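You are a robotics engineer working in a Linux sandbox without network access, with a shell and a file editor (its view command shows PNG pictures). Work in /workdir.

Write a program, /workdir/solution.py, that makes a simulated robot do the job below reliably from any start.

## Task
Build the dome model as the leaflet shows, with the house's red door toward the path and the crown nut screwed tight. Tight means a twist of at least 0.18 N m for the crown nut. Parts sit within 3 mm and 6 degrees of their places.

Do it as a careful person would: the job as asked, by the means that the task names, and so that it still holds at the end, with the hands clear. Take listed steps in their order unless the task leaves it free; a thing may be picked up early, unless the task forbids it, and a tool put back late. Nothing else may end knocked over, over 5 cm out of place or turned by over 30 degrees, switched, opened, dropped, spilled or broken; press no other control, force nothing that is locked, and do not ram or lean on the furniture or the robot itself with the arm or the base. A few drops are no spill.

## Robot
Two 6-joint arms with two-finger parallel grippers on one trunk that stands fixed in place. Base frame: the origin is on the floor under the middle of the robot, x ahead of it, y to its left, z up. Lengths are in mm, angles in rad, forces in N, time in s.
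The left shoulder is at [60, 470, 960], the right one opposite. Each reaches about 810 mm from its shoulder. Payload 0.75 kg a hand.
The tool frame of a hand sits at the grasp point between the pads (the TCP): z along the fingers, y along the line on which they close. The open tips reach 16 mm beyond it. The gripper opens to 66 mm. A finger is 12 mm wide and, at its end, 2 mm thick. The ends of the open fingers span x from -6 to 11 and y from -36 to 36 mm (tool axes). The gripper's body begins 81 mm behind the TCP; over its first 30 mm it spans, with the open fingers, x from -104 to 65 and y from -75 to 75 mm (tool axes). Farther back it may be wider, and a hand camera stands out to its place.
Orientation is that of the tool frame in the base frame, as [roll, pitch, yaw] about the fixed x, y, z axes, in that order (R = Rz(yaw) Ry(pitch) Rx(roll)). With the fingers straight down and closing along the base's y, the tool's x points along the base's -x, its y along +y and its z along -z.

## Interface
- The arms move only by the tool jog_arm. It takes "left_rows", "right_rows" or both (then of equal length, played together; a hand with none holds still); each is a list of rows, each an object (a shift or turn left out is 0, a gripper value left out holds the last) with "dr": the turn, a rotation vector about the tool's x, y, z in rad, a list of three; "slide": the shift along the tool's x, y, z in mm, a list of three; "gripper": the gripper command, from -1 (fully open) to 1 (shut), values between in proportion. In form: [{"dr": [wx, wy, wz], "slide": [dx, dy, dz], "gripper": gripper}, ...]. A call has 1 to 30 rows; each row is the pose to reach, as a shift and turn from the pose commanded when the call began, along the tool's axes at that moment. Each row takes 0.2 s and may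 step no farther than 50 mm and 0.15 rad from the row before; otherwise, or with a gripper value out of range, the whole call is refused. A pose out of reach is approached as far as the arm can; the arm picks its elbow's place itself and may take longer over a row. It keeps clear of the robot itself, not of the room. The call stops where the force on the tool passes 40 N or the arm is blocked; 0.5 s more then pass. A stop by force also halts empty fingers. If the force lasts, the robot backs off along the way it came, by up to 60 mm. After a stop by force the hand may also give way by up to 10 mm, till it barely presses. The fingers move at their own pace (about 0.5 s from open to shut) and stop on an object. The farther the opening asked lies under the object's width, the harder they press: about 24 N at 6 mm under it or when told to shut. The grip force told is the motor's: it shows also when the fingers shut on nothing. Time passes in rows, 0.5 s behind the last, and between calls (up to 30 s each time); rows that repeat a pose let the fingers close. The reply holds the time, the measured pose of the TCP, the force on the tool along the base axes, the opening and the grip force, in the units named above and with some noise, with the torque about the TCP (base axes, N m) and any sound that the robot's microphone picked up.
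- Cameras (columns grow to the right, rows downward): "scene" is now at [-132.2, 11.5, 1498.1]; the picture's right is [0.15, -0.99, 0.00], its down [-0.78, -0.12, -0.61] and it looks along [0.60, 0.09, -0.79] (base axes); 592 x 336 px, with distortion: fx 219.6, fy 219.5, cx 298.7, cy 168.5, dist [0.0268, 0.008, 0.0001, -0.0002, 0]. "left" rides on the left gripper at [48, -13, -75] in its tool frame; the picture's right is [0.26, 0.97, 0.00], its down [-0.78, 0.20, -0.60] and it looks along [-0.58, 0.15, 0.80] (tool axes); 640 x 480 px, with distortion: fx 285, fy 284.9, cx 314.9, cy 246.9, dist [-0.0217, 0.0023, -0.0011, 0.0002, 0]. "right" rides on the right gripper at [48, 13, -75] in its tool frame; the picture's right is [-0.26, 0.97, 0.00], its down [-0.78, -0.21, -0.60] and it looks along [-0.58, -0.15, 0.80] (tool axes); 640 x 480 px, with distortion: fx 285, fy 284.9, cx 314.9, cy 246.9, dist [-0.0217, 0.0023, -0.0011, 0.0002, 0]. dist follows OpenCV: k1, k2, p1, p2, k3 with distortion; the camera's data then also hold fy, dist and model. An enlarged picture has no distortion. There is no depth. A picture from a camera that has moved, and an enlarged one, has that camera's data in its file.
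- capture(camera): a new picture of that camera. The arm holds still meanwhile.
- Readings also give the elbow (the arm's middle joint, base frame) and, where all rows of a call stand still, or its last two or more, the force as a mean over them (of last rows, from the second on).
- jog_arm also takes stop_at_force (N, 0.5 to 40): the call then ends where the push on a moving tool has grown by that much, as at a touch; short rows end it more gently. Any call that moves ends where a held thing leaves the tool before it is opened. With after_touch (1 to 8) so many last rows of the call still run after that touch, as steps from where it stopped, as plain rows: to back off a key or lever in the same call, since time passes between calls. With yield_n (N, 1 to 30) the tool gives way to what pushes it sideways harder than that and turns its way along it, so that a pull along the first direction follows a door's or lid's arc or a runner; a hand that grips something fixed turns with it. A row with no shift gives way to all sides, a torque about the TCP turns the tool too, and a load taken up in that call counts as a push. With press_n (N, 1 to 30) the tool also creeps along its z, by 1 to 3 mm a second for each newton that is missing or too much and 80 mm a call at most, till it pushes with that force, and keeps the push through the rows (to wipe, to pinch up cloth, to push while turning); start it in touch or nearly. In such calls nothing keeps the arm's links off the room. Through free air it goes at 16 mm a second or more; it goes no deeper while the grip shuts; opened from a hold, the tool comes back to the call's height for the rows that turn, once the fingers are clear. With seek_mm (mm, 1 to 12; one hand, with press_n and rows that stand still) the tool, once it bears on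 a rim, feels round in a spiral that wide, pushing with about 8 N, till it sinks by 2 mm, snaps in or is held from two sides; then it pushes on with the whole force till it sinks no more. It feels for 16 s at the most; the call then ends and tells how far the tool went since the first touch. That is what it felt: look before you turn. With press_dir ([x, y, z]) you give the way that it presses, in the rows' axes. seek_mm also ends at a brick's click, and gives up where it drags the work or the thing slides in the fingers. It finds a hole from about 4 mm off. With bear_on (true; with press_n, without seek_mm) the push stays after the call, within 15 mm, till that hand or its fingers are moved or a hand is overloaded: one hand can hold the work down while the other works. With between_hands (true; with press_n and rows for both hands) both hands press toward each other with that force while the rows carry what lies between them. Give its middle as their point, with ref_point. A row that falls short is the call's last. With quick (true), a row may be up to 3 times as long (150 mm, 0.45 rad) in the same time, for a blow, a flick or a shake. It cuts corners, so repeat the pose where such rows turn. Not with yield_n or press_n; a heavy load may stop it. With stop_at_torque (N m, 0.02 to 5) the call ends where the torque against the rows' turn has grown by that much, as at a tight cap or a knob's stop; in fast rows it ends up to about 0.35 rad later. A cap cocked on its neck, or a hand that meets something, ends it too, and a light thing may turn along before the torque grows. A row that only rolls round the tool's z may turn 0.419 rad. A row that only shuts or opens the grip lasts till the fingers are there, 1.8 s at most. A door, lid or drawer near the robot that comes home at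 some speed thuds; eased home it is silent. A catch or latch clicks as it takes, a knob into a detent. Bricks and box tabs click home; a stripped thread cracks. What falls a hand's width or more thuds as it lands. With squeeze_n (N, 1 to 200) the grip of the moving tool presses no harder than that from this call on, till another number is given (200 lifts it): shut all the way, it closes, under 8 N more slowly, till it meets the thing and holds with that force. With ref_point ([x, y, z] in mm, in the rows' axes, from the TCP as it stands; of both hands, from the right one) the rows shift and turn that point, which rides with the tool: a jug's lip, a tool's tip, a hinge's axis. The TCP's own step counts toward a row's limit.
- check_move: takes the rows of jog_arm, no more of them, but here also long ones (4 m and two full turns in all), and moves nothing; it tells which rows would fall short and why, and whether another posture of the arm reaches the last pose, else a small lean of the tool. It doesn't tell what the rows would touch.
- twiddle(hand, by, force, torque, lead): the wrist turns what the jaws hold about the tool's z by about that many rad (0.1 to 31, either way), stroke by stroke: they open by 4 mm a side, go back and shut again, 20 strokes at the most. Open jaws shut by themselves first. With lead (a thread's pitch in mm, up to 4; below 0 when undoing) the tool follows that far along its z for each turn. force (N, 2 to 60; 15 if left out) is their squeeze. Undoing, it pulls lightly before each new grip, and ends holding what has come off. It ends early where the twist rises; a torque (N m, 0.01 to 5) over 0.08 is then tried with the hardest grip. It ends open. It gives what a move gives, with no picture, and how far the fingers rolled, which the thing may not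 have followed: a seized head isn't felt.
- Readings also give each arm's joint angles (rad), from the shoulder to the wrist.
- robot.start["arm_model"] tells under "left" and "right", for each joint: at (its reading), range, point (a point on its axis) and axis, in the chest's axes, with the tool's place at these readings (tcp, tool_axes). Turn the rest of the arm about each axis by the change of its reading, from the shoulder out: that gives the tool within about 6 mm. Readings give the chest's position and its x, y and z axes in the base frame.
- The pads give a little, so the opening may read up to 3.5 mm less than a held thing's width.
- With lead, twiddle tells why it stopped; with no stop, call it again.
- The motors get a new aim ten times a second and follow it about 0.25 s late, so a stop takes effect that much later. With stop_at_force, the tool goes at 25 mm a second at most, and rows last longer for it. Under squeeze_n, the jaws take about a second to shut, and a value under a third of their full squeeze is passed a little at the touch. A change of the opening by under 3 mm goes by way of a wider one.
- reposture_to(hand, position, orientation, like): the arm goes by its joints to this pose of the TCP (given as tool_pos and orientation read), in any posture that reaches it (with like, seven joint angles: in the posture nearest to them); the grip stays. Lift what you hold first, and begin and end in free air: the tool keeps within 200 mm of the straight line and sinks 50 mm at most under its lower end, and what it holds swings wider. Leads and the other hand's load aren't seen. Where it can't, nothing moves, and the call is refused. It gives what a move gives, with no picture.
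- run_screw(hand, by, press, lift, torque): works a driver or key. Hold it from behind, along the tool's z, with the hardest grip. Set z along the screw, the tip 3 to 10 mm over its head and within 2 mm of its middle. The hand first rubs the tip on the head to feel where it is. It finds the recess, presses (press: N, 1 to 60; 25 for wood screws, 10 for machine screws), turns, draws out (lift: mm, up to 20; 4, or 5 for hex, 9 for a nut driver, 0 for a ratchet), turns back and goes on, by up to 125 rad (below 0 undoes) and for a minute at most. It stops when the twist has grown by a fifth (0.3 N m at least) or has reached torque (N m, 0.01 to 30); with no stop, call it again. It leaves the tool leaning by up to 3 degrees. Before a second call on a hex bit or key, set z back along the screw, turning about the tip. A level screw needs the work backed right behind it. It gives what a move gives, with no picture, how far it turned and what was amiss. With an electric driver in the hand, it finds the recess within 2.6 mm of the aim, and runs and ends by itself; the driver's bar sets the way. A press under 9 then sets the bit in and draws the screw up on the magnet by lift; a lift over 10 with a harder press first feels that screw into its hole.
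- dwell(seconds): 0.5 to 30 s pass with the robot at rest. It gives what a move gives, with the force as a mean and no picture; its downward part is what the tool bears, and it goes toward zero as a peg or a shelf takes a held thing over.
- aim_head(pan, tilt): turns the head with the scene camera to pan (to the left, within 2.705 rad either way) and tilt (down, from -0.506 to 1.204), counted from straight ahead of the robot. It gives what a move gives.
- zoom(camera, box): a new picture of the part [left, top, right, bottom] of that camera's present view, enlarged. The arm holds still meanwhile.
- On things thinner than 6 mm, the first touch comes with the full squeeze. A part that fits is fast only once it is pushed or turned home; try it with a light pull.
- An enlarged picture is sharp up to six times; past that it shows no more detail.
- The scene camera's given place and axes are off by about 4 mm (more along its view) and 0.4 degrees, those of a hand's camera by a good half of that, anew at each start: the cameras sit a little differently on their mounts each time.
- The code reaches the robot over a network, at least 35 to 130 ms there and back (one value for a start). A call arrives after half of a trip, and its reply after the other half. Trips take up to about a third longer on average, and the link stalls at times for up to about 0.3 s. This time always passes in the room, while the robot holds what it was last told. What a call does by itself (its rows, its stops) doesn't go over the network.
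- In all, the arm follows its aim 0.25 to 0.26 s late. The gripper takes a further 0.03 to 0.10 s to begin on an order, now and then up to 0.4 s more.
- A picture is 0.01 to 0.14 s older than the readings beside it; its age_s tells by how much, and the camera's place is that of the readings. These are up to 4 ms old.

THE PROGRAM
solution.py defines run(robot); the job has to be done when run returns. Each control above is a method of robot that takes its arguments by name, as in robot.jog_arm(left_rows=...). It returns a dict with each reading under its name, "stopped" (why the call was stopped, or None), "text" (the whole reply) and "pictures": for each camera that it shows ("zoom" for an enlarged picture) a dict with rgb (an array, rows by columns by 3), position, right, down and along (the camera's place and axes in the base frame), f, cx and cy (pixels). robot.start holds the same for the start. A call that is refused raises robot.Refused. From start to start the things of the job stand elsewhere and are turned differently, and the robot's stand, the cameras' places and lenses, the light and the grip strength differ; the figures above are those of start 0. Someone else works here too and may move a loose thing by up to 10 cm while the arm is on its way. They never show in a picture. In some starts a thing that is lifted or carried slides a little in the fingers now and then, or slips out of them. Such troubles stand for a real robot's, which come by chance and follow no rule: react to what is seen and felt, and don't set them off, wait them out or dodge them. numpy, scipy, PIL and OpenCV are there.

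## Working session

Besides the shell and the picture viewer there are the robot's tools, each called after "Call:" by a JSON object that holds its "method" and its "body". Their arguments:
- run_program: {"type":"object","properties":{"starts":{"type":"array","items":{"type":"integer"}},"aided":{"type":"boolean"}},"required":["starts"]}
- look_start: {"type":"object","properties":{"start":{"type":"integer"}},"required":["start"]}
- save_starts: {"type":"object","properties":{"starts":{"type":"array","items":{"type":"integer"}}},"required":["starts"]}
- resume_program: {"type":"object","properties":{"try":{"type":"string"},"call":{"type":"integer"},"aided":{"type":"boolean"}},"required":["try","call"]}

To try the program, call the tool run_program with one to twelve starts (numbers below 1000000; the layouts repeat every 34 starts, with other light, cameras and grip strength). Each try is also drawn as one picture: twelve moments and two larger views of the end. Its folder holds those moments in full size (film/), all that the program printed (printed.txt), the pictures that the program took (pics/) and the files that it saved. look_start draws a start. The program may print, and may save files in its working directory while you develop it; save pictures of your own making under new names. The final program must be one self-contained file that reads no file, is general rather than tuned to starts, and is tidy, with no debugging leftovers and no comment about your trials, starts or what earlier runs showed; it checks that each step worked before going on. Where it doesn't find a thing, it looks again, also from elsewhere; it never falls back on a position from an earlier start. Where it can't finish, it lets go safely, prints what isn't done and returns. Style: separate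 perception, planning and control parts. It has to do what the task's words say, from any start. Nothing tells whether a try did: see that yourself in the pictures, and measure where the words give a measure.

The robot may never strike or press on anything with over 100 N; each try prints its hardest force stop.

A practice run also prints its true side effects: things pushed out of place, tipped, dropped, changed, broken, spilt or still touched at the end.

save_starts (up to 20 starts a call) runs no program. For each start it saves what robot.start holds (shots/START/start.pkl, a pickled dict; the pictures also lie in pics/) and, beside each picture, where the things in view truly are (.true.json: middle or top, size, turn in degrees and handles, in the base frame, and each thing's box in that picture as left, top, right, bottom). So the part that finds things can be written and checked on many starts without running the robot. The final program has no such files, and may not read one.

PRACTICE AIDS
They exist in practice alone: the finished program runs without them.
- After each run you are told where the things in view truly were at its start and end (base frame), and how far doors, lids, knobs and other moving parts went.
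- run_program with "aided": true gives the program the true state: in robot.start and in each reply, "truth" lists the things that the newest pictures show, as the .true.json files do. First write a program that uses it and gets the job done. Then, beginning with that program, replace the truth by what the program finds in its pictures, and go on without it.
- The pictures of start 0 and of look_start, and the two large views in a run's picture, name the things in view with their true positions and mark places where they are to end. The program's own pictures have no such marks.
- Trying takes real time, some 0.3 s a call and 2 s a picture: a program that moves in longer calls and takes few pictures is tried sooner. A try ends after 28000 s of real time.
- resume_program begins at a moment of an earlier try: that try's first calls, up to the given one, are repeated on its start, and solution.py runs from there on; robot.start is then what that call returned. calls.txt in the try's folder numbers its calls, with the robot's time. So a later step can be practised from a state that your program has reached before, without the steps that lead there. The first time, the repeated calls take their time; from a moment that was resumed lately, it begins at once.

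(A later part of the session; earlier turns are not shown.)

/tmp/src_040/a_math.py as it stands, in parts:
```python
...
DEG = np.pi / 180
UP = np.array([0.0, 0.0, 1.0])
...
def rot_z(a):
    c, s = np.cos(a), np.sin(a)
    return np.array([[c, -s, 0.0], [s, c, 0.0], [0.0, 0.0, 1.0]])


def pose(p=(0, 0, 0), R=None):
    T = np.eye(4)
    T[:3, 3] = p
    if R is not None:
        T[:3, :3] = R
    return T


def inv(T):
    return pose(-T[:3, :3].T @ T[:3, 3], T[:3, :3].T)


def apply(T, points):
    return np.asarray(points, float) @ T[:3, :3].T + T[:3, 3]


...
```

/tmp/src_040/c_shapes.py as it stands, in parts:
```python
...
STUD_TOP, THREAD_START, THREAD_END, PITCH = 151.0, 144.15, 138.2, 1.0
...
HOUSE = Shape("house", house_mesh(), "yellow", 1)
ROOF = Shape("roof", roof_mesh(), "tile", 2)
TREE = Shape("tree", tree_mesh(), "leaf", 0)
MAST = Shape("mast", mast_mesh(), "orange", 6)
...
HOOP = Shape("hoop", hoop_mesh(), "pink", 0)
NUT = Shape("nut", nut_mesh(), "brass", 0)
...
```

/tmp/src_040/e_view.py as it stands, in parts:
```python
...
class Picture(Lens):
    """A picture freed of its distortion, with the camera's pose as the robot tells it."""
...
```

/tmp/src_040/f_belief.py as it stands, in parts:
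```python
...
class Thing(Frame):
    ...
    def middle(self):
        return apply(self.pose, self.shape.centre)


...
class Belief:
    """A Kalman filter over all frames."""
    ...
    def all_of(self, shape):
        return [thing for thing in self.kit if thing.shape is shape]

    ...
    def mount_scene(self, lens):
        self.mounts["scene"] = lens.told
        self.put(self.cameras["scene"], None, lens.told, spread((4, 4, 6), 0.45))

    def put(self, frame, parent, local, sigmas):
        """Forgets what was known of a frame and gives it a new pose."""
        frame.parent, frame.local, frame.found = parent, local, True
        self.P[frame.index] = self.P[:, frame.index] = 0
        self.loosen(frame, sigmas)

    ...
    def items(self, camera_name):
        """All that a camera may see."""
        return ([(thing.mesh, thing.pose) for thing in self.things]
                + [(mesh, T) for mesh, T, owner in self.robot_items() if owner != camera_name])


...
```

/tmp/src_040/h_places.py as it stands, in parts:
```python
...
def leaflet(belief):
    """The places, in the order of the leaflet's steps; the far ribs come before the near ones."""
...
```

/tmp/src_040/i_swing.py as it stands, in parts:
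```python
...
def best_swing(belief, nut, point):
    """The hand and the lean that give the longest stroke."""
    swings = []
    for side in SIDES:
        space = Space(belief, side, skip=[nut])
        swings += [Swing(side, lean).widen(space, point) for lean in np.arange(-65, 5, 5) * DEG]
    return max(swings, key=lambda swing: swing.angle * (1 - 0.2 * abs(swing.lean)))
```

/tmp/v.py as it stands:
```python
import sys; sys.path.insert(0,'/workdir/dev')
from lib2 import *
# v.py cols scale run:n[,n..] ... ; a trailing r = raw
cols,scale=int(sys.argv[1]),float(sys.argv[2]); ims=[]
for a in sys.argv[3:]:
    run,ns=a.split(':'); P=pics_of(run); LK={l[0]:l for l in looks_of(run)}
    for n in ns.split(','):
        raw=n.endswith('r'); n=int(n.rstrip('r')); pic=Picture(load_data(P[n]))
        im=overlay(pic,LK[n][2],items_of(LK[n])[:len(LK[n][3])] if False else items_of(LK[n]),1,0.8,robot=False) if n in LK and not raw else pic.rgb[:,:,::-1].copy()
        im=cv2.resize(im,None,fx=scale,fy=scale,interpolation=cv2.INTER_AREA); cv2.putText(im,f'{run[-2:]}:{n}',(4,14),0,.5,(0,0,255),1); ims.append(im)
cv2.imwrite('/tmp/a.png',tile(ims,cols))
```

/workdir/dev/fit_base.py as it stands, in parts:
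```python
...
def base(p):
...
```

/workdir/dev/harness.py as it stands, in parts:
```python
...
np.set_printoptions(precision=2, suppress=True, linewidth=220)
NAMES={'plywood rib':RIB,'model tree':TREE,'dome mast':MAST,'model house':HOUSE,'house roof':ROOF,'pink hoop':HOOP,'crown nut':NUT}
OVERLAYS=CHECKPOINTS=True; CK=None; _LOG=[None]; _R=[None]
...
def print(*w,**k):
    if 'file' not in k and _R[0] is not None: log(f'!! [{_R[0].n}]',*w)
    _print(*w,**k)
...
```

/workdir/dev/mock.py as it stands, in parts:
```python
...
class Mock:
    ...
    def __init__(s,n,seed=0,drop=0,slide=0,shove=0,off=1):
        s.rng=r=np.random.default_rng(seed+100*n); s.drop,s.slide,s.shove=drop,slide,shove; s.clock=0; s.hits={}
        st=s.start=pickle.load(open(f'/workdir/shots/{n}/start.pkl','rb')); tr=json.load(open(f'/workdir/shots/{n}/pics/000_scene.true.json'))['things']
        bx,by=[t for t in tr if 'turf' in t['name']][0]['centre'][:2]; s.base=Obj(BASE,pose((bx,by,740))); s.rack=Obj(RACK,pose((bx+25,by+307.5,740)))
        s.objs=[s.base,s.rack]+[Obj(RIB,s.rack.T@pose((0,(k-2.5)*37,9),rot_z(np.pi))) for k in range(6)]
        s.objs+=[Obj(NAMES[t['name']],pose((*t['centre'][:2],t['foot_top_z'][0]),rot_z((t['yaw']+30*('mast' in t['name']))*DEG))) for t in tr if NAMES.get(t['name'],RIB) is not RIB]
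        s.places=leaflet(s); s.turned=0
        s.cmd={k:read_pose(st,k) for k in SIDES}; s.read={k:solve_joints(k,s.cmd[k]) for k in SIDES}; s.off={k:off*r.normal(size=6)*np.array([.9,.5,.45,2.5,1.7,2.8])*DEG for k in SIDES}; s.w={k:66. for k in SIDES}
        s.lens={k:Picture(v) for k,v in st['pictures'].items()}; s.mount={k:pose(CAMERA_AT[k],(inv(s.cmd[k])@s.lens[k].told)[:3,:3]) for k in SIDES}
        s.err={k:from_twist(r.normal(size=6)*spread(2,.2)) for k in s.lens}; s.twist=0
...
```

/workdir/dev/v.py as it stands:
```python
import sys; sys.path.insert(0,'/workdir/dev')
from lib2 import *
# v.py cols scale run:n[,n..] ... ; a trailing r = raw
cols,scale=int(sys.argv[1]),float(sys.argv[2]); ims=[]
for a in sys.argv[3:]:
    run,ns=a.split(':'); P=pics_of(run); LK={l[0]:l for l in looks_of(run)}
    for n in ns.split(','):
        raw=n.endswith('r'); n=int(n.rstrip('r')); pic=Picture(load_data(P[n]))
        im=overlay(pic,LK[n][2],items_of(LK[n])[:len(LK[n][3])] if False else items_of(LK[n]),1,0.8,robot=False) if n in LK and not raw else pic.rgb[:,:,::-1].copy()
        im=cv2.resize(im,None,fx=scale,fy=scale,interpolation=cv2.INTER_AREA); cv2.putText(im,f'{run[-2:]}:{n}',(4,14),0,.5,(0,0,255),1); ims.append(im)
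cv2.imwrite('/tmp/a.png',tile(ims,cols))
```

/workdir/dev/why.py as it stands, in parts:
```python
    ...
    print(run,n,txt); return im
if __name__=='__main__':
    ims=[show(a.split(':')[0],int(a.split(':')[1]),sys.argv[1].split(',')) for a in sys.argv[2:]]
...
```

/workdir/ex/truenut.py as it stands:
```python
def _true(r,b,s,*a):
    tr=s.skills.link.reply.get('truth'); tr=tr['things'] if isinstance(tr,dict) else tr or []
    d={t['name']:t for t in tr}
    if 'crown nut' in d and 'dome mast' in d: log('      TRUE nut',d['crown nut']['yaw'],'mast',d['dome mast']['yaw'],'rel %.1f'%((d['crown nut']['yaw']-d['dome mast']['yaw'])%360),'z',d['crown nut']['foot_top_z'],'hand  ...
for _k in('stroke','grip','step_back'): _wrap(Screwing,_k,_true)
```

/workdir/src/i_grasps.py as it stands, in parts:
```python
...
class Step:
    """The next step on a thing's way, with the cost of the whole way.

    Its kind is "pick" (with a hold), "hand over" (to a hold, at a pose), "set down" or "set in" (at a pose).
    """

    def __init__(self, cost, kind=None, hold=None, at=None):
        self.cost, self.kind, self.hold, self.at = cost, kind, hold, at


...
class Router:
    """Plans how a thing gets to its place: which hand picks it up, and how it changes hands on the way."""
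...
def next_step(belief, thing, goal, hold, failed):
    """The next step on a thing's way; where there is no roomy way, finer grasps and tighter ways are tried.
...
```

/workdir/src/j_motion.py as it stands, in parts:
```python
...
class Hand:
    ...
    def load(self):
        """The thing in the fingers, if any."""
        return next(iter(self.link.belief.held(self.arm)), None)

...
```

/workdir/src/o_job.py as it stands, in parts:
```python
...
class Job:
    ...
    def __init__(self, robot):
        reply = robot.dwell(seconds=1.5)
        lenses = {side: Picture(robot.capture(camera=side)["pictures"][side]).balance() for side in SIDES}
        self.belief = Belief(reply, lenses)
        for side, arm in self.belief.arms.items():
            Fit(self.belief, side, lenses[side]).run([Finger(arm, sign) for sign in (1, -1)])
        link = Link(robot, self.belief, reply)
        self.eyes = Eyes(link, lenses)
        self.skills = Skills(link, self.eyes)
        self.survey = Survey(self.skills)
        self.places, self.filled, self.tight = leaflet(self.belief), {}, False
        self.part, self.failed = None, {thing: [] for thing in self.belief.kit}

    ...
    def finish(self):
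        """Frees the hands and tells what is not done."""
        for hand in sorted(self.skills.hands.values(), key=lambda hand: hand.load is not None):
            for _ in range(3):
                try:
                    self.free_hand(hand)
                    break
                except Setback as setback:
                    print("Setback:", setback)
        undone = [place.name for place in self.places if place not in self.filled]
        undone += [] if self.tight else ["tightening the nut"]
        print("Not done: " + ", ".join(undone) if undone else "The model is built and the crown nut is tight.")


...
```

```bash
cd /workdir/dev; cat > plan_test.py <<'P'
"""plan_test.py layout[:x:y] ...: plans the whole job offline from the true poses"""
from lib2 import *
NAMES={'model tree':TREE,'dome mast':MAST,'model house':HOUSE,'house roof':ROOF,'pink hoop':HOOP,'crown nut':NUT}
def world(n,at=None):
    st=pickle.load(open(f'/workdir/shots/{n}/start.pkl','rb')); L={k:Picture(v) for k,v in st['pictures'].items()}; B=Belief(st,L); B.mount_scene(L['scene'])
    tr=json.load(open(f'/workdir/shots/{n}/pics/000_scene.true.json'))['things']; b=np.array([t for t in tr if 'turf' in t['name']][0]['centre'][:2]); z=np.zeros(6)
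    B.put(B.table,None,pose((*(b if at is None else at),740)),z); B.put(B.base,B.table,np.eye(4),z); B.put(B.rack,B.table,pose((25,307.5,0)),z)
    for t in tr:
        if t['name'] in NAMES:
            th=[x for x in B.all_of(NAMES[t['name']]) if not x.found][0]
            B.put(th,B.table,pose((*(t['centre'][:2]-b),max(t['foot_top_z'][0]-740,0)),rot_z((t['yaw']+30*(th.shape is MAST))*DEG)),z)
    return B
_R=Router.__init__; LAST=[0]
def _init(s,*a,**k): _R(s,*a,**k); LAST[0]=s.ease
Router.__init__=_init
def plan(B,only=None):
    done=[]; out=[]; z=np.zeros(6)
    for place in leaflet(B):
        th=min([t for t in B.all_of(place.shape) if t not in done],key=lambda t:t.pose[1,3]); h=None; txt=''
        for k in range(7 if only is None or place.shape in only else 0):
            st=next_step(B,th,place.aim,h,[]); txt+={None:'NOWAY'+str(th.middle.round()),'pick':'p','hand over':'h','set down':'d','set in':'i'}[st.kind]+(f'({LAST[0]})' if LAST[0] else '')
            if st.kind in(None,'set in'): break
            if st.hold: h=st.hold; B.put(th,B.arms[h.side],inv(h.tool),z)
            else: h=None; B.put(th,B.table,inv(B.table.pose)@st.at,z)
        B.put(th,place.parent,place.local,z); done.append(th); out.append(txt)
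    sw=best_swing(B,th,apply(th.parent.pose,THREAD_END*UP))
    return ' '.join(out)+' swing %.0f'%(sw.angle/DEG)
if __name__=='__main__':
    for a in sys.argv[1:]:
        n,*at=map(int,a.split(':')); t0=time.time(); B=world(n,at or None); print(a,B.base.pose[:2,3],plan(B),'%.0fs'%(time.time()-t0),flush=True)
P
export OMP_NUM_THREADS=1; (python3 plan_test.py 21 30 27 20 22 23 24 25 26 28 29 31 > /tmp/pa.txt 2>&1 &); python3 plan_test.py 15:570:-100 15:570:-50 15:570:50 15:570:100 15:520:100 15:520:-100 18:370:100 18:370:-100 18:370:0 15:420:-100 15:620:0 > /tmp/pb.txt 2>&1; cat /tmp/pa.txt /tmp/pb.txt
```

```text
21 [420. -50.] pi pi pi pi pi phi phi phi pi phi pi pi pi swing 300 49s
30 [570. 100.] pdpi pdpi pi pi pi p(1.5)h(1.5)h(1.5)i phhi phhi pi pi pi pi pdpi swing 120 44s
27 [520. -50.] pi pi NOWAY[724. 276. 770.](4.5) pi pi phi phhi phi pi phi pi pi pi swing 125 43s
20 [470.  50.] pi pi pi pi pi phi phhi phi pi pi pi pi pi swing 150 46s
22 [470.  50.] pi pi pi pi pi phi phhi phi pi pi pi pi pi swing 150 50s
23 [520.   0.] pi pi pi pi pi phi phhi phi pi phi pi pi pi swing 100 42s
24 [470.  50.] pi pi pi pi pi phi phhi phi pi pi pi pi pi swing 150 49s
25 [520. -50.] pi pi pi pi pi phi phhi phi pi phi pi pi pi swing 125 42s
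26 [ 470. -100.] pi pi pi pi pi phi phi phi pi phi pi pi pi swing 300 50s
28 [420. -50.] pi pi pi pi pi phi phi phi pi phi pi pi pi swing 300 56s
29 [520.   0.] pi pi pi pi pi phi phhi phi pi phi pi pi pi swing 100 40s
15:570:-100 [ 570. -100.] pi pi pdpi pdpi pi phi p(1.5)h(1.5)i phi phi phi pi pi pi swing 120 40s
15:570:-50 [570. -50.] pi pi pdpi pi pi phi phhi phi pi phi pi pi pi swing 100 28s
15:570:50 [570.  50.] pdpi p(1.5)d(1.5)p(1.5)i p(1.5)i pi pi phi phhi phi pi phi pi pi pi swing 100 39s
15:570:100 [570. 100.] pdpi pdpi pi pi pi p(1.5)h(1.5)h(1.5)i phhi phhi pi pi pi pi pdpi swing 120 43s
15:520:100 [520. 100.] pdpi pdpi pi pi pi phi phhi phi pi pi pi pi pi swing 150 45s
15:520:-100 [ 520. -100.] pi pi pdpi pi pi phi phi phi pi phi pi pi pi swing 150 46s
18:370:100 [370. 100.] pi NOWAY[180.  18. 753.](4.5) pi pi pi pi pi pi pi pi pi pi pi swing 300 57s
18:370:-100 [ 370. -100.] pi NOWAY[ 180. -182.  753.](4.5) pi pi pi phi phi phi pi phi pi pi pi swing 300 65s
18:370:0 [370.   0.] pi NOWAY[180. -82. 753.](4.5) pi pi pi pi pi phi pi pi pi pi pi swing 300 59s
15:420:-100 [ 420. -100.] pi pi pdpi pi pi phi phi phi pi phi pi pi pi swing 300 61s
15:620:0 [620.   0.] p(4.5)i(1.5) p(4.5)i pdpi p(1.5)i pi phi phhi phi phhi phhi pi pi phhi swing 30 34s
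```

```bash
cd /workdir; grep -nE "!!|step|SLID" runs/040_start23/log.txt | cut -c1-170 | sed -n 8,50p; echo; grep -n -B8 -A3 "slid in" runs/040_start25/log.txt | cut -c1-200;  grep -n -B8 -A3 "slid in" runs/040_start28/log.txt | cut -c1-200
```

```text
131:[165] step tree pick 0.13 left [ 0.  0. 41.] 26.0 2.3s
137:[178] step tree set in -0.37 0.1s
158:[197] step mast pick 0.26 left [ 0.  0. 55.] 13.8 2.1s
164:[206] step mast set in -0.29 0.1s
185:[227] step rib pick 3.40 left [-59.     0.   117.59] 6.0 0.6s
191:[236] step rib hand over 3.11 right [-3.51  0.   43.95] 14.0 0.0s
200:[250] step rib set in 1.29 0.0s
228:[278] step rib pick 4.48 left [-7.12  0.   55.76] 6.0 1.7s
234:[288] step rib hand over 4.24 right [-33.12   0.    97.37] 14.0 0.1s
240:!! [296] Setback: the right hand does not see the rib where it was
249:[306] step rib hand over 4.19 right [-33.12   0.    97.37] 14.0 0.1s
255:!! [313] Setback: the right hand does not see the rib where it was
264:[323] step rib hand over 4.18 right [-33.12   0.    97.37] 14.0 0.2s
270:!! [330] Setback: the right hand does not see the rib where it was
279:[339] step rib hand over 4.18 right [-33.12   0.    97.37] 14.0 0.2s
285:!! [346] Setback: the right hand does not see the rib where it was
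294:[355] step rib hand over 4.17 right [-33.12   0.    97.37] 14.0 0.2s
300:!! [362] Setback: the right hand does not see the rib where it was
309:[372] step rib hand over 4.17 right [-33.12   0.    97.37] 14.0 0.2s
315:!! [379] Setback: the right hand does not see the rib where it was
324:[388] step rib hand over 4.16 right [-33.12   0.    97.37] 14.0 0.2s
330:!! [395] Setback: the right hand does not see the rib where it was
339:[405] step rib hand over 4.31 right [-33.12   0.    97.37] 6.0 0.4s
348:[419] step rib hand over 3.09 left [-3.51  0.   43.95] 14.0 0.1s
357:[434] step rib set in 1.10 0.0s
392:[466] step rib pick 2.00 left [-73.8    0.   124.81] 6.0 0.9s
398:[475] step rib hand over 1.71 right [-2.58  0.   39.93] 6.0 0.1s
407:[489] step rib set in -0.05 0.0s
429:[514] step rib pick 0.92 left [-13.81   0.    70.8 ] 6.0 1.0s
435:[523] step rib set in 0.34 0.0s
457:[544] step rib pick 2.19 left [-73.8    0.   124.81] 6.0 0.9s
463:[553] step rib hand over 1.92 right [-7.12  0.   55.76] 6.0 0.0s
472:[569] step rib set in 0.14 0.0s
494:[594] step rib pick 0.33 left [-2.58  0.   39.93] 6.0 0.6s
500:[603] step rib set in -0.10 0.0s
521:[627] step hoop pick 0.90 right [-54.17  93.83  11.  ] 7.3 0.4s
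527:[636] step hoop set in -0.25 0.0s
553:[662] step nut pick 0.45 right [-0.    0.   17.75] 25.8 1.7s
559:[671] step nut set in -0.18 0.1s
702:!! [870] The model is built and the crown nut is tight.

141-[175] step tree set in 0.24 0.1s
142-   [178] look left: base:0.79/302 tree:0.66/45
143-   in hand [-0.2  -0.08  0.01  0.01  0.77 -0.21] w 24.9
144-   [180] look right: base:0.63/296 rack:0.67/107 roof:0.82/35 tree:0.78/33 tree:0.69/28 rib:0.57/16 house:0.68/14
145-   [182] look left: base:0.80/301 tree:0.68/44
146-   [183] look right: base:0.73/273 tree:0.69/138
147-   in hand [-0.54 -0.31  0.06  3.4  -6.45  2.43] w 24.9
148-   [183] measure [ 9.02  1.34 30.7   1.72 -7.65  0.47] stray 9.1 
149:!! [183] Setback: the tree slid in the fingers
150-== checkpoint 183 recover
151-   [187] look scene: base:0.75/290 rack:0.75/274 mast:0.80/71 rib:0.84/43 rib:0.82/40 rib:0.82/39 rib:0.86/39 rib:0.84/37 rib:0.84/31 house:0.36/30 roof:0.56/24
152-   [188] look scene: base:0.74/301 hoop:0.86/146 house:0.31/28 roof:0.55/26 nut:0.85/24 tree:0.81/13
158-   [198] look right: base:0.76/283 tree:0.74/109
159-   in hand [ 0.43 -0.13 -0.14  0.77 -4.7  -0.9 ] w 25.1
160-   [198] measure [-0.02  0.18  1.09 -3.23 -3.23  1.4 ] stray 0.2 
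161-   [198] seat [-0.02  0.18  1.09 -3.23 -3.23  1.4 ] stray 0.2 True
162-   [200] look left: base:0.78/305 tree:0.70/35
163-   [201] look right: base:0.80/298 tree:0.70/100
164-   in hand [ 0.07 -0.03 -0.18  0.5  -0.68 -0.21] w 25.1
165-   [201] measure [-1.61 -0.59 32.03 -0.68 -0.6   0.71] stray 1.7 
166:!! [201] Setback: the tree slid in the fingers
167-== checkpoint 201 recover
168-   [205] look scene: base:0.74/297 rack:0.74/268 rib:0.84/46 mast:0.74/40 rib:0.82/40 rib:0.85/39 rib:0.83/37 rib:0.84/32 roof:0.61/31 house:0.43/27 rib:0.86/25 tree:0.82/18
169-   [206] look scene: base:0.73/303 hoop:0.84/150 roof:0.55/33 house:0.36/31 nut:0.82/29
```

```bash
cd /workdir; sed -n 234,241p runs/040_start23/log.txt | cut -c1-200; grep -n -B7 -A1 "do not show" runs/040_start24/log.txt | cut -c1-200 | head -60; python3 dev/v.py 3 0.8 040_start23:291,292,295,295r,296,312
```

```text
[288] step rib hand over 4.24 right [-33.12   0.    97.37] 14.0 0.1s
   [291] look left: rib:0.76/63
   [292] look scene: rib:0.84/61
   in hand [-0.29  0.16  1.06 -0.11  2.19  0.15] w 4.8
   [295] look right: base:0.77/295 rib:0.16/168 mast:0.68/84 roof:0.56/63 rack:0.82/53 house:0.42/13 rib:0.87/13
   [296] look right: rib:0.16/167
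!! [296] Setback: the right hand does not see the rib where it was
== checkpoint 296 recover
423-   [517] look left: hoop:0.74/148 base:0.78/131 rib:0.75/85 rib:0.76/76 mast:0.69/61 rib:0.83/43 rib:0.77/36 nut:0.50/25 rib:0.76/18 rib:0.73/16 tree:0.83/13
424-   [519] look right: base:0.83/208 nut:0.07/30 mast:0.65/11
425-   [520] look left: nut:0.62/117 mast:0.65/79
426-   in hand [ 0.07  0.05  0.2  -0.46 -0.04  0.14] w 23.6
427-   [521] look right: base:0.84/206 nut:0.08/30 mast:0.73/10
428-   [522] look left: nut:0.62/120 mast:0.71/73
429-   in hand [-0.08  0.02  0.06 -0.21 -0.09  0.36] w 23.6
430:!! [522] Setback: the nut and its place do not show as expected
431-== checkpoint 522 recover
--
446-   [539] look left: hoop:0.74/164 base:0.68/122 rib:0.73/71 mast:0.51/60 rib:0.68/47 rib:0.62/39 rib:0.60/36 tree:0.83/29 nut:0.22/26 tree:0.75/25 rib:0.82/24 roof:0.75/23
447-   [541] look right: base:0.84/202 nut:0.09/30 mast:0.49/9
448-   [542] look left: nut:0.36/116 mast:0.40/108
449-   in hand [-0.53  0.25  0.26 -0.15  0.13  0.15] w 23.6
450-   [543] look right: base:0.83/205 nut:0.10/29 mast:0.78/10
451-   [544] look left: nut:0.37/117 mast:0.42/109
452-   in hand [-0.2   0.03 -0.33 -0.22 -0.11  0.28] w 23.6
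453:!! [544] Setback: the nut and its place do not show as expected
454-== checkpoint 544 recover
--
469-   [561] look left: hoop:0.74/147 base:0.78/140 rib:0.77/88 rib:0.76/67 mast:0.70/56 rib:0.82/42 rib:0.80/35 nut:0.64/24 rib:0.82/18 rib:0.65/16 tree:0.79/15
470-   [563] look right: base:0.83/200 nut:0.10/30 mast:0.46/9
471-   [564] look left: nut:0.54/115 mast:0.67/73
472-   in hand [ 0.22 -0.06  0.52 -0.15  0.15  0.25] w 23.6
473-   [565] look right: base:0.84/202 nut:0.13/29 mast:0.72/10
474-   [566] look left: nut:0.58/116 mast:0.62/74
475-   in hand [ 0.16 -0.12  0.02 -0.28 -0.02  0.46] w 23.6
476:!! [566] Setback: the nut and its place do not show as expected
477-== checkpoint 566 recover
```

View /tmp/a.png

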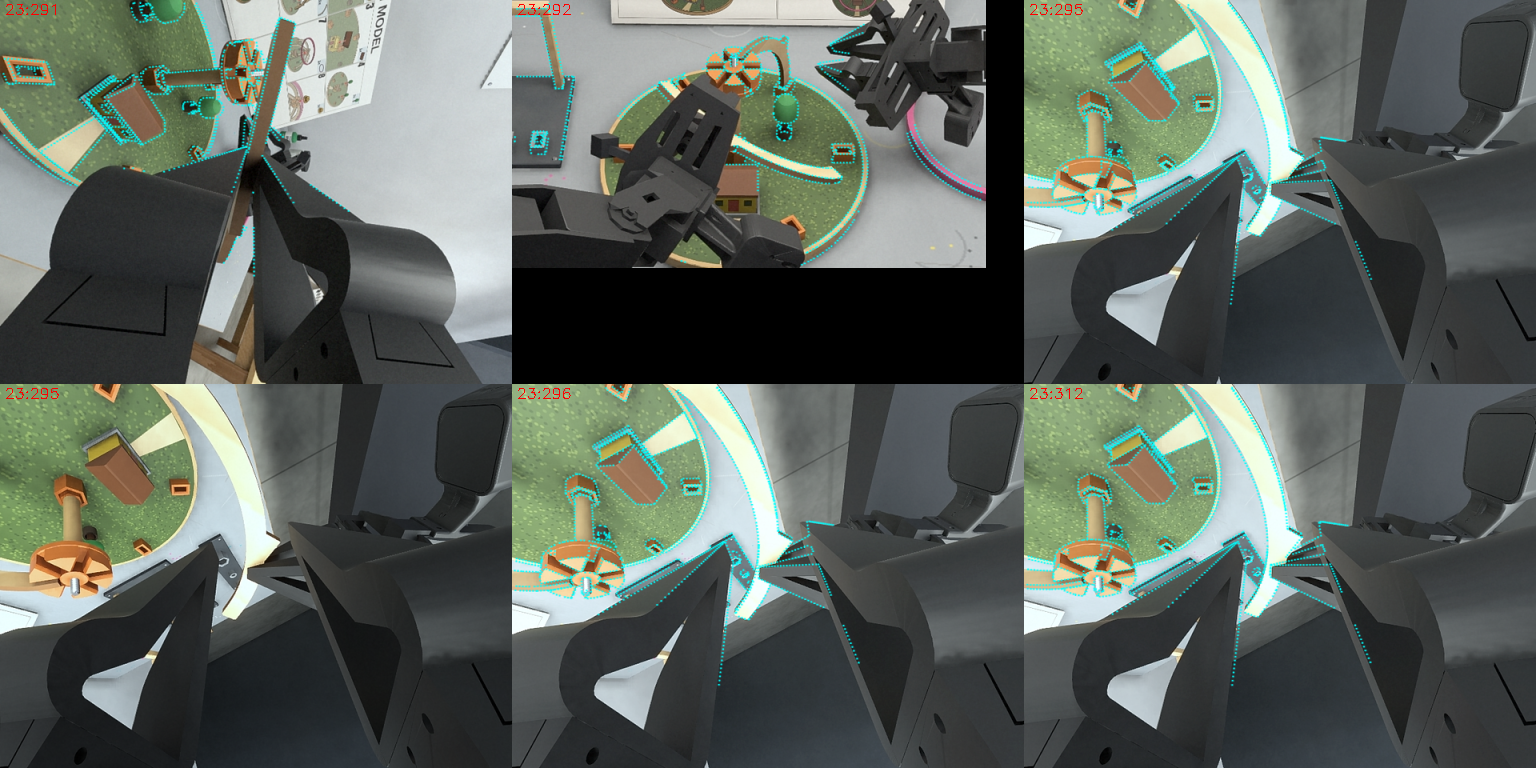

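```bash
cd /workdir; ls; wc -l src/*.py; cat src/e_view.py
```

```text
__pycache__
dev
ex
pics
runs
shots
solution.py
src
start0
   136 src/a_math.py
   126 src/b_mesh.py
   156 src/c_shapes.py
    82 src/d_arm.py
   257 src/e_view.py
   435 src/f_belief.py
   275 src/g_find.py
    93 src/h_places.py
   218 src/h_space.py
   375 src/i_grasps.py
    47 src/i_swing.py
    45 src/i_views.py
   207 src/j_motion.py
   184 src/k_skills.py
   127 src/l_insert.py
   159 src/m_screw.py
   172 src/n_survey.py
   184 src/o_job.py
  3278 total

# =============================================================================
# Perception: pictures, drawing shapes into them and finding their edges
# =============================================================================

NEAR = 12.0
HUE_AXES = np.array([[1, -0.8], [0, 1.6], [-1, -0.8]], np.float32)


def hue_of(colours):
    """Two numbers that stay the same in light and shade."""
    return np.log(np.maximum(colours, 0) + 12) @ HUE_AXES


def light_of(colours):
    return np.log(np.maximum(colours.mean(-1), 0) + 25)


def unclipped(rgb):
    """Gives warm colours back the red that they lose where a picture is too bright."""
    colours = rgb.astype(np.float32)
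    bright = rgb[..., 0] > 247
    red, green, blue = colours[bright].T
    colours[bright, 0] = np.maximum(red, green * np.minimum((green / (blue + 1)) ** 0.7, 1.25))
    return colours


class Lens:
    """A camera without distortion."""

    def __init__(self, size, f, centre):
        self.size, self.f, self.centre = np.array(size), float(f), np.array(centre, float)

    def project(self, points):
        """Pixels of points that are given in the camera's frame."""
        return self.f * points[..., :2] / np.maximum(points[..., 2:], 1e-3) + self.centre

    def rays(self, pixels):
        xy = (np.asarray(pixels, float) - self.centre) / self.f
        return np.concatenate([xy, np.ones(xy.shape[:-1] + (1,))], -1)

    def inside(self, pixels, margin=0):
        return np.all((pixels >= margin) & (pixels <= self.size - 1 - margin), axis=-1)


class Picture(Lens):
    """A picture freed of its distortion, with the camera's pose as the robot tells it."""

    def __init__(self, data):
        rgb = np.ascontiguousarray(data["rgb"], np.uint8)
        super().__init__(rgb.shape[1::-1], data["f"], (data["cx"], data["cy"]))
        if "dist" in data:
            given = np.array([[self.f, 0, data["cx"]], [0, data.get("fy", self.f), data["cy"]], [0, 0, 1.0]])
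            ideal = given.copy()
            ideal[1, 1] = self.f
            maps = cv2.initUndistortRectifyMap(given, np.array(data["dist"], float), None, ideal,
                                               tuple(self.size), cv2.CV_32FC1)
            rgb = cv2.remap(rgb, *maps, cv2.INTER_CUBIC, borderMode=cv2.BORDER_REPLICATE)
        self.rgb = rgb
        self.smooth = cv2.GaussianBlur(unclipped(rgb), (0, 0), 0.7)
        u, _, vt = np.linalg.svd(np.array([data["right"], data["down"], data["along"]], float).T)
        self.told = pose(data["position"], u @ vt)
        self.gain = np.ones(3, np.float32)

    def balance(self, colours=None):
        """Takes out the colour cast, by what is grey among some colours, or else in the picture."""
        colours = (self.smooth[::3, ::3] if colours is None else colours).reshape(-1, 3)
        colours = colours[(colours.min(1) > 55) & (colours.max(1) < 240)]
        for reach in (0.4, 0.2, 0.1):
            grey = colours[np.linalg.norm(hue_of(colours * self.gain), axis=1) < reach]
            if len(grey) > 100:
                self.gain = np.median(grey.mean(1, keepdims=True) / grey, axis=0)
        return self

    def colours(self, pixels):
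        """White-balanced colours at a two-dimensional array of pixels."""
        pixels = pixels.astype(np.float32)
        return cv2.remap(self.smooth, pixels[..., 0], pixels[..., 1], cv2.INTER_LINEAR,
                         borderMode=cv2.BORDER_REPLICATE) * self.gain


def clip_near(corners):
    """The part of a polygon that lies before the camera."""
    kept = []
    for a, b in zip(corners, np.roll(corners, -1, 0)):
        if a[2] >= NEAR:
            kept.append(a)
        if (a[2] >= NEAR) != (b[2] >= NEAR):
            kept.append(a + (b - a) * (NEAR - a[2]) / (b[2] - a[2]))
    return np.array(kept)


class Drawing:
    """What a picture should show: nearness (1 / depth), item, material and light of each pixel."""

    def __init__(self, picture, camera, items):
        self.picture = picture
        w, h = picture.size
        self.nearness = np.zeros((h, w), np.float32)
        self.face = np.zeros((h, w), np.int32)
        self.u = ((np.arange(w) - picture.centre[0]) / picture.f).astype(np.float32)
        self.v = ((np.arange(h) - picture.centre[1]) / picture.f).astype(np.float32)[:, None]
        item, material, rise = [[-1]], [[0]], [[1.0]]
        first = 1
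        for i, (mesh, T) in enumerate(items):
            self.draw(mesh, inv(camera) @ T, first)
            first += len(mesh.faces)
            item.append(np.full(len(mesh.faces), i))
            material.append(mesh.materials)
            rise.append(mesh.normals @ T[2, :3])
        self.item, self.material, self.rise = map(np.concatenate, (item, material, rise))
        self.light = np.log(BRIGHTNESS[self.material] * (0.58 + np.where(self.rise > 0, 0.42, 0.15) * self.rise) + 25)

    def draw(self, mesh, T, first):
        picture = self.picture
        points = apply(T, mesh.points)
        if points[:, 2].max() < NEAR:
            return
        pixels = picture.project(points)
        normals = mesh.normals @ T[:3, :3].T
        offsets = (normals * apply(T, mesh.centres)).sum(1)
        behind = points[:, 2] < NEAR
        clipped = behind.any()
        w, h = picture.size
        for i in np.flatnonzero(offsets < -1e-3):
            face = mesh.faces[i]
            corners = pixels[face]
            if clipped and behind[face].any():
                if behind[face].all():
                    continue
                corners = picture.project(clip_near(points[face]))
            (x0, y0), (x1, y1) = corners.min(0), corners.max(0)
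            x0, y0, x1, y1 = max(int(x0), 0), max(int(y0), 0), min(int(x1) + 2, w), min(int(y1) + 2, h)
            if x0 >= x1 or y0 >= y1:
                continue
            mask = np.zeros((y1 - y0, x1 - x0), np.uint8)
            cv2.fillConvexPoly(mask, np.round((corners - (x0, y0)) * 8).astype(np.int32), 1, cv2.LINE_8, 3)
            a, b, c = (normals[i] / offsets[i]).astype(np.float32)
            nearness = np.minimum(a * self.u[x0:x1] + (b * self.v[y0:y1] + c),
                                  np.float32(1 / max(points[face, 2].min(), NEAR)))
            window = self.nearness[y0:y1, x0:x1]
            shown = mask.view(bool) & (nearness > window)
            window[shown] = nearness[shown]
            self.face[y0:y1, x0:x1][shown] = first + i

    def index(self, pixels):
        pixels = np.clip(np.round(pixels).astype(int), 0, self.picture.size - 1)
        return pixels[..., 1], pixels[..., 0]


class Edges:
    """Points on the edges of one mesh that a picture should show, with the colours on both sides.

    An edge is plain where two materials meet, so that it shows in any light.
    """

    def __init__(self, drawing, mesh, T, spacing=5.0, most=400):
        picture = self.picture = drawing.picture
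        points = apply(T, mesh.points)
        front = ((mesh.normals @ T[:3, :3].T) * apply(T, mesh.centres)).sum(1) < 0
        f, g = front[mesh.edge_faces.T]
        ends = mesh.edges[((f != g) | (mesh.sharp & f)) & (points[mesh.edges, 2].min(1) > NEAR)]
        a, b = picture.project(points[ends[:, 0]]), picture.project(points[ends[:, 1]])
        length = np.minimum(np.linalg.norm(b - a, axis=1), 1500) + 1e-6
        along = np.concatenate([[0], np.cumsum(length)])
        at = np.arange(spacing / 2, along[-1], spacing)
        which = np.searchsorted(along, at) - 1
        share = ((at - along[which]) / length[which])[:, None]
        where = points[ends[which, 0]] * (1 - share) + points[ends[which, 1]] * share
        normal = unit(b - a)[which][:, ::-1] * (1, -1)
        pixel = picture.project(where)
        left, right = (drawing.index(pixel + side * normal) for side in (-2.0, 2.0))
        nearest = np.maximum(drawing.nearness[left], drawing.nearness[right])
        farthest = np.minimum(drawing.nearness[left], drawing.nearness[right])
        depth = where[:, 2]
        slack = 1.0 + 3.0 * depth / picture.f
        faces = np.c_[drawing.face[left], drawing.face[right]]
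        keep = (picture.inside(pixel, 3) & (faces[:, 0] != faces[:, 1])
                & (nearest * (depth - 3 * slack) < 1) & (farthest * (depth - slack) < 1))
        for side in (-6.0, -2.0, 2.0, 6.0):
            beside = drawing.index(pixel + side * normal)
            material = drawing.material[drawing.face[beside]]
            keep &= material != MATERIALS.index("robot")
            if MATERIALS.index("finger") not in mesh.materials:
                keep &= (material != MATERIALS.index("finger")) | (drawing.nearness[beside] * (depth - 1) < 1)
        materials, light = drawing.material[faces], np.diff(drawing.light[faces])[:, 0]
        coloured = np.linalg.norm(np.diff(HUES[materials], axis=1)[:, 0], axis=1) > 0.27
        keep = np.flatnonzero(keep & (coloured | (np.abs(light) > 0.12)))
        if len(keep) > most:
            keep = keep[np.linspace(0, len(keep) - 1, most).astype(int)]
        self.ends, self.share = ends[which[keep]], share[keep]
        self.points, self.pixel, self.normal = apply(inv(T), where[keep]), pixel[keep], normal[keep]
        self.hues, self.light, self.coloured = HUES[materials[keep]], light[keep], coloured[keep]
        self.akin = (self.hues[:, :, 0].min(1) > 0.5) & (np.ptp(self.hues[:, :, 1], axis=1) < 0.4)
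        self.mixed = np.ptp(materials[keep], axis=1) > 0
        self.plain = (self.coloured & ~self.akin) | (self.mixed & (np.abs(self.light) > 0.5))

    def __len__(self):
        return len(self.pixel)

    def strength(self, before, after, chosen=slice(None)):
        """How well a step between two colours matches the expected one, from 0 to 1.

        A face with a sheen on it is paler than its material, and stands out by its brightness instead.
        """
        hues, light = self.hues[chosen, :, None], self.light[chosen, None]
        change = hues[:, 1] - hues[:, 0]
        size = np.linalg.norm(change, axis=2) + 1e-6
        seen = hue_of(before) - hues[:, 0], hue_of(after) - hues[:, 1]
        share = 1 + ((seen[1] - seen[0]) * change).sum(2) / size ** 2
        rise = light_of(after) - light_of(before)
        by_hue, by_sheen = ramp(share, 0.17, 0.5), 0.0
        for side, sign, colours in ((0, 1, before), (1, -1, after)):
            along = (seen[side] * change).sum(2) / size
            across = (seen[side] ** 2).sum(2) - along ** 2
            depth = np.linalg.norm(hues[:, side], axis=2)
            by_hue = by_hue * ramp(sign * along / size, 0.6, 0.31) / (1 + (across / (0.2 + 0.25 * depth) ** 2) ** 2)
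            pale = (depth > 0.3) / (1 + (((seen[side] + 0.35 * hues[:, side]) ** 2).sum(2) / 0.03) ** 2)
            by_sheen = by_sheen + pale * ramp(colours.mean(2), 150, 180) * ramp(-sign * rise, 0.2, 0.4)
        by_hue = np.maximum(by_hue, 0.9 * by_sheen * ramp(share, 0, 0.12))
        leeway = np.where(self.mixed & self.akin, 0.5, 0.06)[chosen, None]
        by_light = np.tanh(np.maximum(rise * np.sign(light), 0) / (0.4 * np.abs(light) + 0.08))
        by_light = by_light / (1 + (((seen[1] - seen[0]) ** 2).sum(2) / leeway) ** 2)
        return np.where(self.coloured[chosen, None], by_hue, by_light)

    def search(self, reach):
        """Looks across each edge; gives the places of its three best matches and their strengths."""
        offsets = np.arange(-reach - 2, reach + 3)
        colours = self.picture.colours(self.pixel[:, None] + offsets[:, None] * self.normal[:, None])
        steps = colours[:, 2:] - colours[:, :-2]
        towards = unit((self.hues[:, 1] - self.hues[:, 0]) @ np.linalg.pinv(HUE_AXES))
        slope = np.where(self.coloured[:, None], np.einsum("nkc,nc->nk", steps, towards) + 0.5 * np.abs(steps.mean(2)),
                         steps.mean(2) * np.sign(self.light)[:, None])
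        strength = self.strength(colours[:, :-4], colours[:, 4:])
        low, mid, high = slope[:, :-2], slope[:, 1:-1], slope[:, 2:]
        strength = strength * ((mid >= low) & (mid > high) & (mid > 0))
        place = offsets[2:-2] + 0.5 * (high - low) / np.maximum(2 * mid - low - high, 1e-6)
        best = np.argsort(-strength, axis=1)[:, :3]
        return np.clip(np.take_along_axis(place, best, 1), -99, 99), np.take_along_axis(strength, best, 1)

    def jacobian(self, T):
        """Offsets along the normals with the mesh at T, and their change with a twist of the mesh."""
        points = apply(T, self.points)
        offset = ((self.picture.project(points) - self.pixel) * self.normal).sum(1)
        z = points[:, 2:]
        pull = np.c_[self.normal, -(self.normal * points[:, :2] / z).sum(1)] * self.picture.f / z
        pull = pull @ T[:3, :3]
        return offset, np.c_[pull, np.cross(self.points, pull)]


def settle(offset, places, strengths, sigma):
    """Soft choice among the matches of each edge point: (gap to its match, weight)."""
    gaps = places - offset[:, None]
    weights = strengths ** 2 * np.exp(-0.5 * (gaps / sigma) ** 2)
    total = weights.sum(1)
    return (weights * gaps).sum(1) / (total + 1e-9), total / (total + 0.15)
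```

```bash
cd /workdir; cat src/k_skills.py
```

```text
# =============================================================================
# Control: getting about, picking up and handing over
# =============================================================================

class Skills:
    """What the two hands can do."""

    def __init__(self, link, eyes):
        self.link, self.eyes, self.belief = link, eyes, link.belief
        self.hands = {side: Hand(link, side) for side in SIDES}
        self.upset = set()

    # -- getting about ---------------------------------------------------------

    def space(self, side):
        return Space(self.belief, side, [self.belief.arms[OTHER[side]].joints])

    def try_move(self, hand, goal, width=None):
        """Takes an arm through free air to some joint angles, if there is a way; its fingers may move meanwhile."""
        if hand.lost:
            hand.regain_aim()
        load = hand.load
        cloud = None if load is None else apply(load.local, thinned(load.shape.cloud, 9.0))
        path = PathFinder(self.space(hand.side), hand.arm.joints, goal, max(width or 0, hand.arm.width), cloud).find()
        if path is not None:
            hand.play(eased(path), gripper=None if width is None else finger_command(width))
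            self.check_hold(hand)
        return path is not None

    def move(self, hand, goal, width=None):
        """Likewise; the other arm gives way if it has to."""
        other = self.hands[OTHER[hand.side]]
        if not self.try_move(hand, goal, width):
            if not (other.load is None and self.rest(other.side) and self.try_move(hand, goal, width)):
                raise Setback(f"there is no way for the {hand.side} arm")

    def rest(self, side):
        """Takes an arm to its rest posture; tells whether it had to move."""
        hand, goal = self.hands[side], rest_joints(side)
        if np.abs(hand.arm.joints - goal).max() < 0.1:
            return False
        if not self.try_move(hand, goal):
            raise Setback(f"there is no way to rest the {side} arm")
        return True

    def make_room(self, side, tools):
        """Rests the other arm if it is near any of these tool poses."""
        other = self.belief.arms[OTHER[side]]
        mine = np.concatenate([arm_cloud(side, solve_joints(side, T), OPEN) for T in tools])
        if cKDTree(mine).query(arm_cloud(other.side, other.joints, OPEN))[0].min() < 70:
            self.rest(other.side)

    def watch(self, side, targets, preference, postures=None, skip=(), **choices):
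        """Puts a free hand where its camera sees some points; tells whether it could.

        It keeps clear of the other arm in each of some postures, and looks past it in the first of them.
        """
        postures = [self.belief.arms[OTHER[side]].joints] if postures is None else postures
        space, sight = Space(self.belief, side, postures), Space(self.belief, side, postures[:1], skip)
        views = viewpoints(self.belief, space, sight, targets, preference, **choices)
        return any(self.try_move(self.hands[side], q, OPEN) for q in itertools.islice(views, 4))

    def withdraw(self, hand):
        """Takes a hand away from whatever it may be touching."""
        space, T, load = self.space(hand.side), hand.arm.pose, hand.load
        if load is not None:
            if min(space.load_gap(apply(load.pose, load.shape.cloud)), space.hand_gap(T, hand.arm.width)) < 12:
                hand.glide(lifted(T, LIFT), 7, learn=False)
        elif hand.gripping or space.hand_gap(T, hand.arm.width) < 12:
            hand.set_fingers(loosened(hand.arm.width))
            hand.glide(way_out(space, T, hand.arm.width), learn=False)

    # -- holding ---------------------------------------------------------------

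    def check_hold(self, hand):
        thing = hand.load
        if thing is not None and hand.arm.width < 2:
            self.belief.lose(thing)
            raise Setback(f"the {thing.shape.name} slipped out of the fingers")

    def slacken(self, thing, shift, turn):
        """Allows for a thing having moved in the fingers, most easily round the line between them."""
        sigmas = spread((shift, 0.5 * shift, shift), (0.5 * turn, turn, 0.5 * turn))
        self.belief.loosen(thing, sigmas, inv(thing.local) @ pose(PAD))

    def jolted(self):
        """Allows for the loose base having been pushed."""
        self.belief.loosen(self.belief.base, spread((1, 1, 0), (0, 0, 0.5)))

    def see_load(self, hand, shift, turn, more=(), watcher=None, ball=None):
        """Measures how a thing lies in the fingers; gives the fits. A watching camera looks at a ball (middle, radius)."""
        self.check_hold(hand)
        thing = hand.load
        self.slacken(thing, shift, turn)
        fits = [self.eyes.look(hand.side, [thing, *more])]
        if watcher is not None:
            fits.append(self.eyes.look(watcher, [thing, *more], *ball))
        return find_in_fingers(self.belief, fits, thing, more)

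    @staticmethod
    def check_slide(hand, planned):
        """A plan is void where the thing has slid far from the hold that it was made for."""
        change = to_twist(inv(planned.tool @ pose(PAD)) @ hand.hold.tool @ pose(PAD))
        if norm(change[:3]) > 8 or norm(change[3:]) > 10 * DEG:
            raise Setback(f"the {hand.load.shape.name} slid in the fingers")

    def sight(self, hand, thing, fit):
        """Makes sure that a hand at the doorstep of a grasp has the thing in its fit, or looks again."""
        if not fit.saw(thing, 14):
            self.belief.loosen(thing, spread(6, 4), pose(thing.shape.centre))
            if not self.eyes.look(hand.side, [thing]).saw(thing, 14):
                raise Setback(f"the {hand.side} hand does not see the {thing.shape.name} where it was")

    def close_on(self, hand, thing, hold):
        """From the doorstep of a grasp: closes in, looks and shuts the fingers."""
        def goal():
            return thing.pose @ hold.tool

        def on_the_mark():
            return np.all(np.abs(apply(inv(hand.arm.pose) @ goal(), PAD) - PAD) < (2.5, 1.5, 2.0))

        hand.glide(backed(goal(), 40), 20)
        hand.glide(backed(goal(), 22))
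        self.belief.loosen(thing, spread(0.7, 0.7))
        if not self.eyes.look(hand.side, [thing], apply(goal(), PAD), 75).saw(thing):
            raise Setback(f"the {hand.side} hand lost sight of the {thing.shape.name}")
        self.upset.add(thing)
        hand.glide(goal())
        for _ in range(3):
            if not on_the_mark():
                hand.run_up(backed(goal(), 20), goal())
        width = hand.set_fingers(0)
        if not max(hold.width - 6, 2) < width < hold.width + 5:
            raise Setback(f"the {hand.side} fingers did not close on the {thing.shape.name} as planned")
        self.belief.attach(thing, hand.arm)
        hand.span = hold.width

    def let_go(self, hand):
        """Opens the fingers and draws them back."""
        hand.set_fingers(loosened(hand.arm.width))
        hand.glide(backed(hand.arm.pose, BACK), learn=False)

    def pick_up(self, thing, hold):
        hand, T = self.hands[hold.side], thing.pose @ hold.tool
        self.make_room(hand.side, [T, doorstep(T), lifted(T, 80)])
        self.move(hand, solve_joints(hand.side, doorstep(T)), opening(hold.width))
        self.belief.loosen(thing, spread((2, 2, 0.2), (0.2, 0.2, 2)), inv(thing.pose) @ pose(thing.middle))
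        self.sight(hand, thing, self.eyes.look(hand.side, self.belief.things))
        self.close_on(hand, thing, hold)
        hand.glide(lifted(hand.arm.pose, LIFT), 7)
        self.see_load(hand, 1.5, 3)

    def hand_over(self, giver, hold, meeting):
        thing, taker, planned = giver.load, self.hands[hold.side], giver.hold
        self.make_room(giver.side, [meeting @ inv(thing.local)])
        self.move(giver, solve_joints(giver.side, meeting @ inv(thing.local)))
        fits = self.see_load(giver, 0.5, 1, watcher="scene", ball=(thing.middle, thing.shape.radius + 25))
        self.check_slide(giver, planned)
        self.move(taker, solve_joints(taker.side, backed(thing.pose @ hold.tool, BACK)), opening(hold.width))
        fits = find_in_fingers(self.belief, [*fits, self.eyes.look(taker.side, self.belief.things)], thing)
        self.check_slide(giver, planned)
        self.sight(taker, thing, fits[-1])
        self.close_on(taker, thing, hold)
        self.let_go(giver)
        self.see_load(taker, 1.5, 3)

    def set_down(self, hand, T):
        """Stands the held thing on the table or the turf."""
        thing, base = hand.load, self.belief.base
        local = inv(base.pose) @ T

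        def tool(height):
            return lifted(base.pose @ local, height) @ inv(thing.local)

        self.make_room(hand.side, [tool(0), tool(90)])
        self.move(hand, solve_joints(hand.side, tool(LIFT)))
        self.see_load(hand, 0.5, 1, [base])
        hand.glide(tool(14))
        hand.glide(tool(4))
        hand.glide(tool(-1.0), 3, learn=False)
        self.belief.attach(thing, self.belief.table)
        self.let_go(hand)
        self.belief.loosen(thing, spread(1.5, 2), pose(thing.shape.centre))
        self.eyes.look(hand.side, [thing, base])
```

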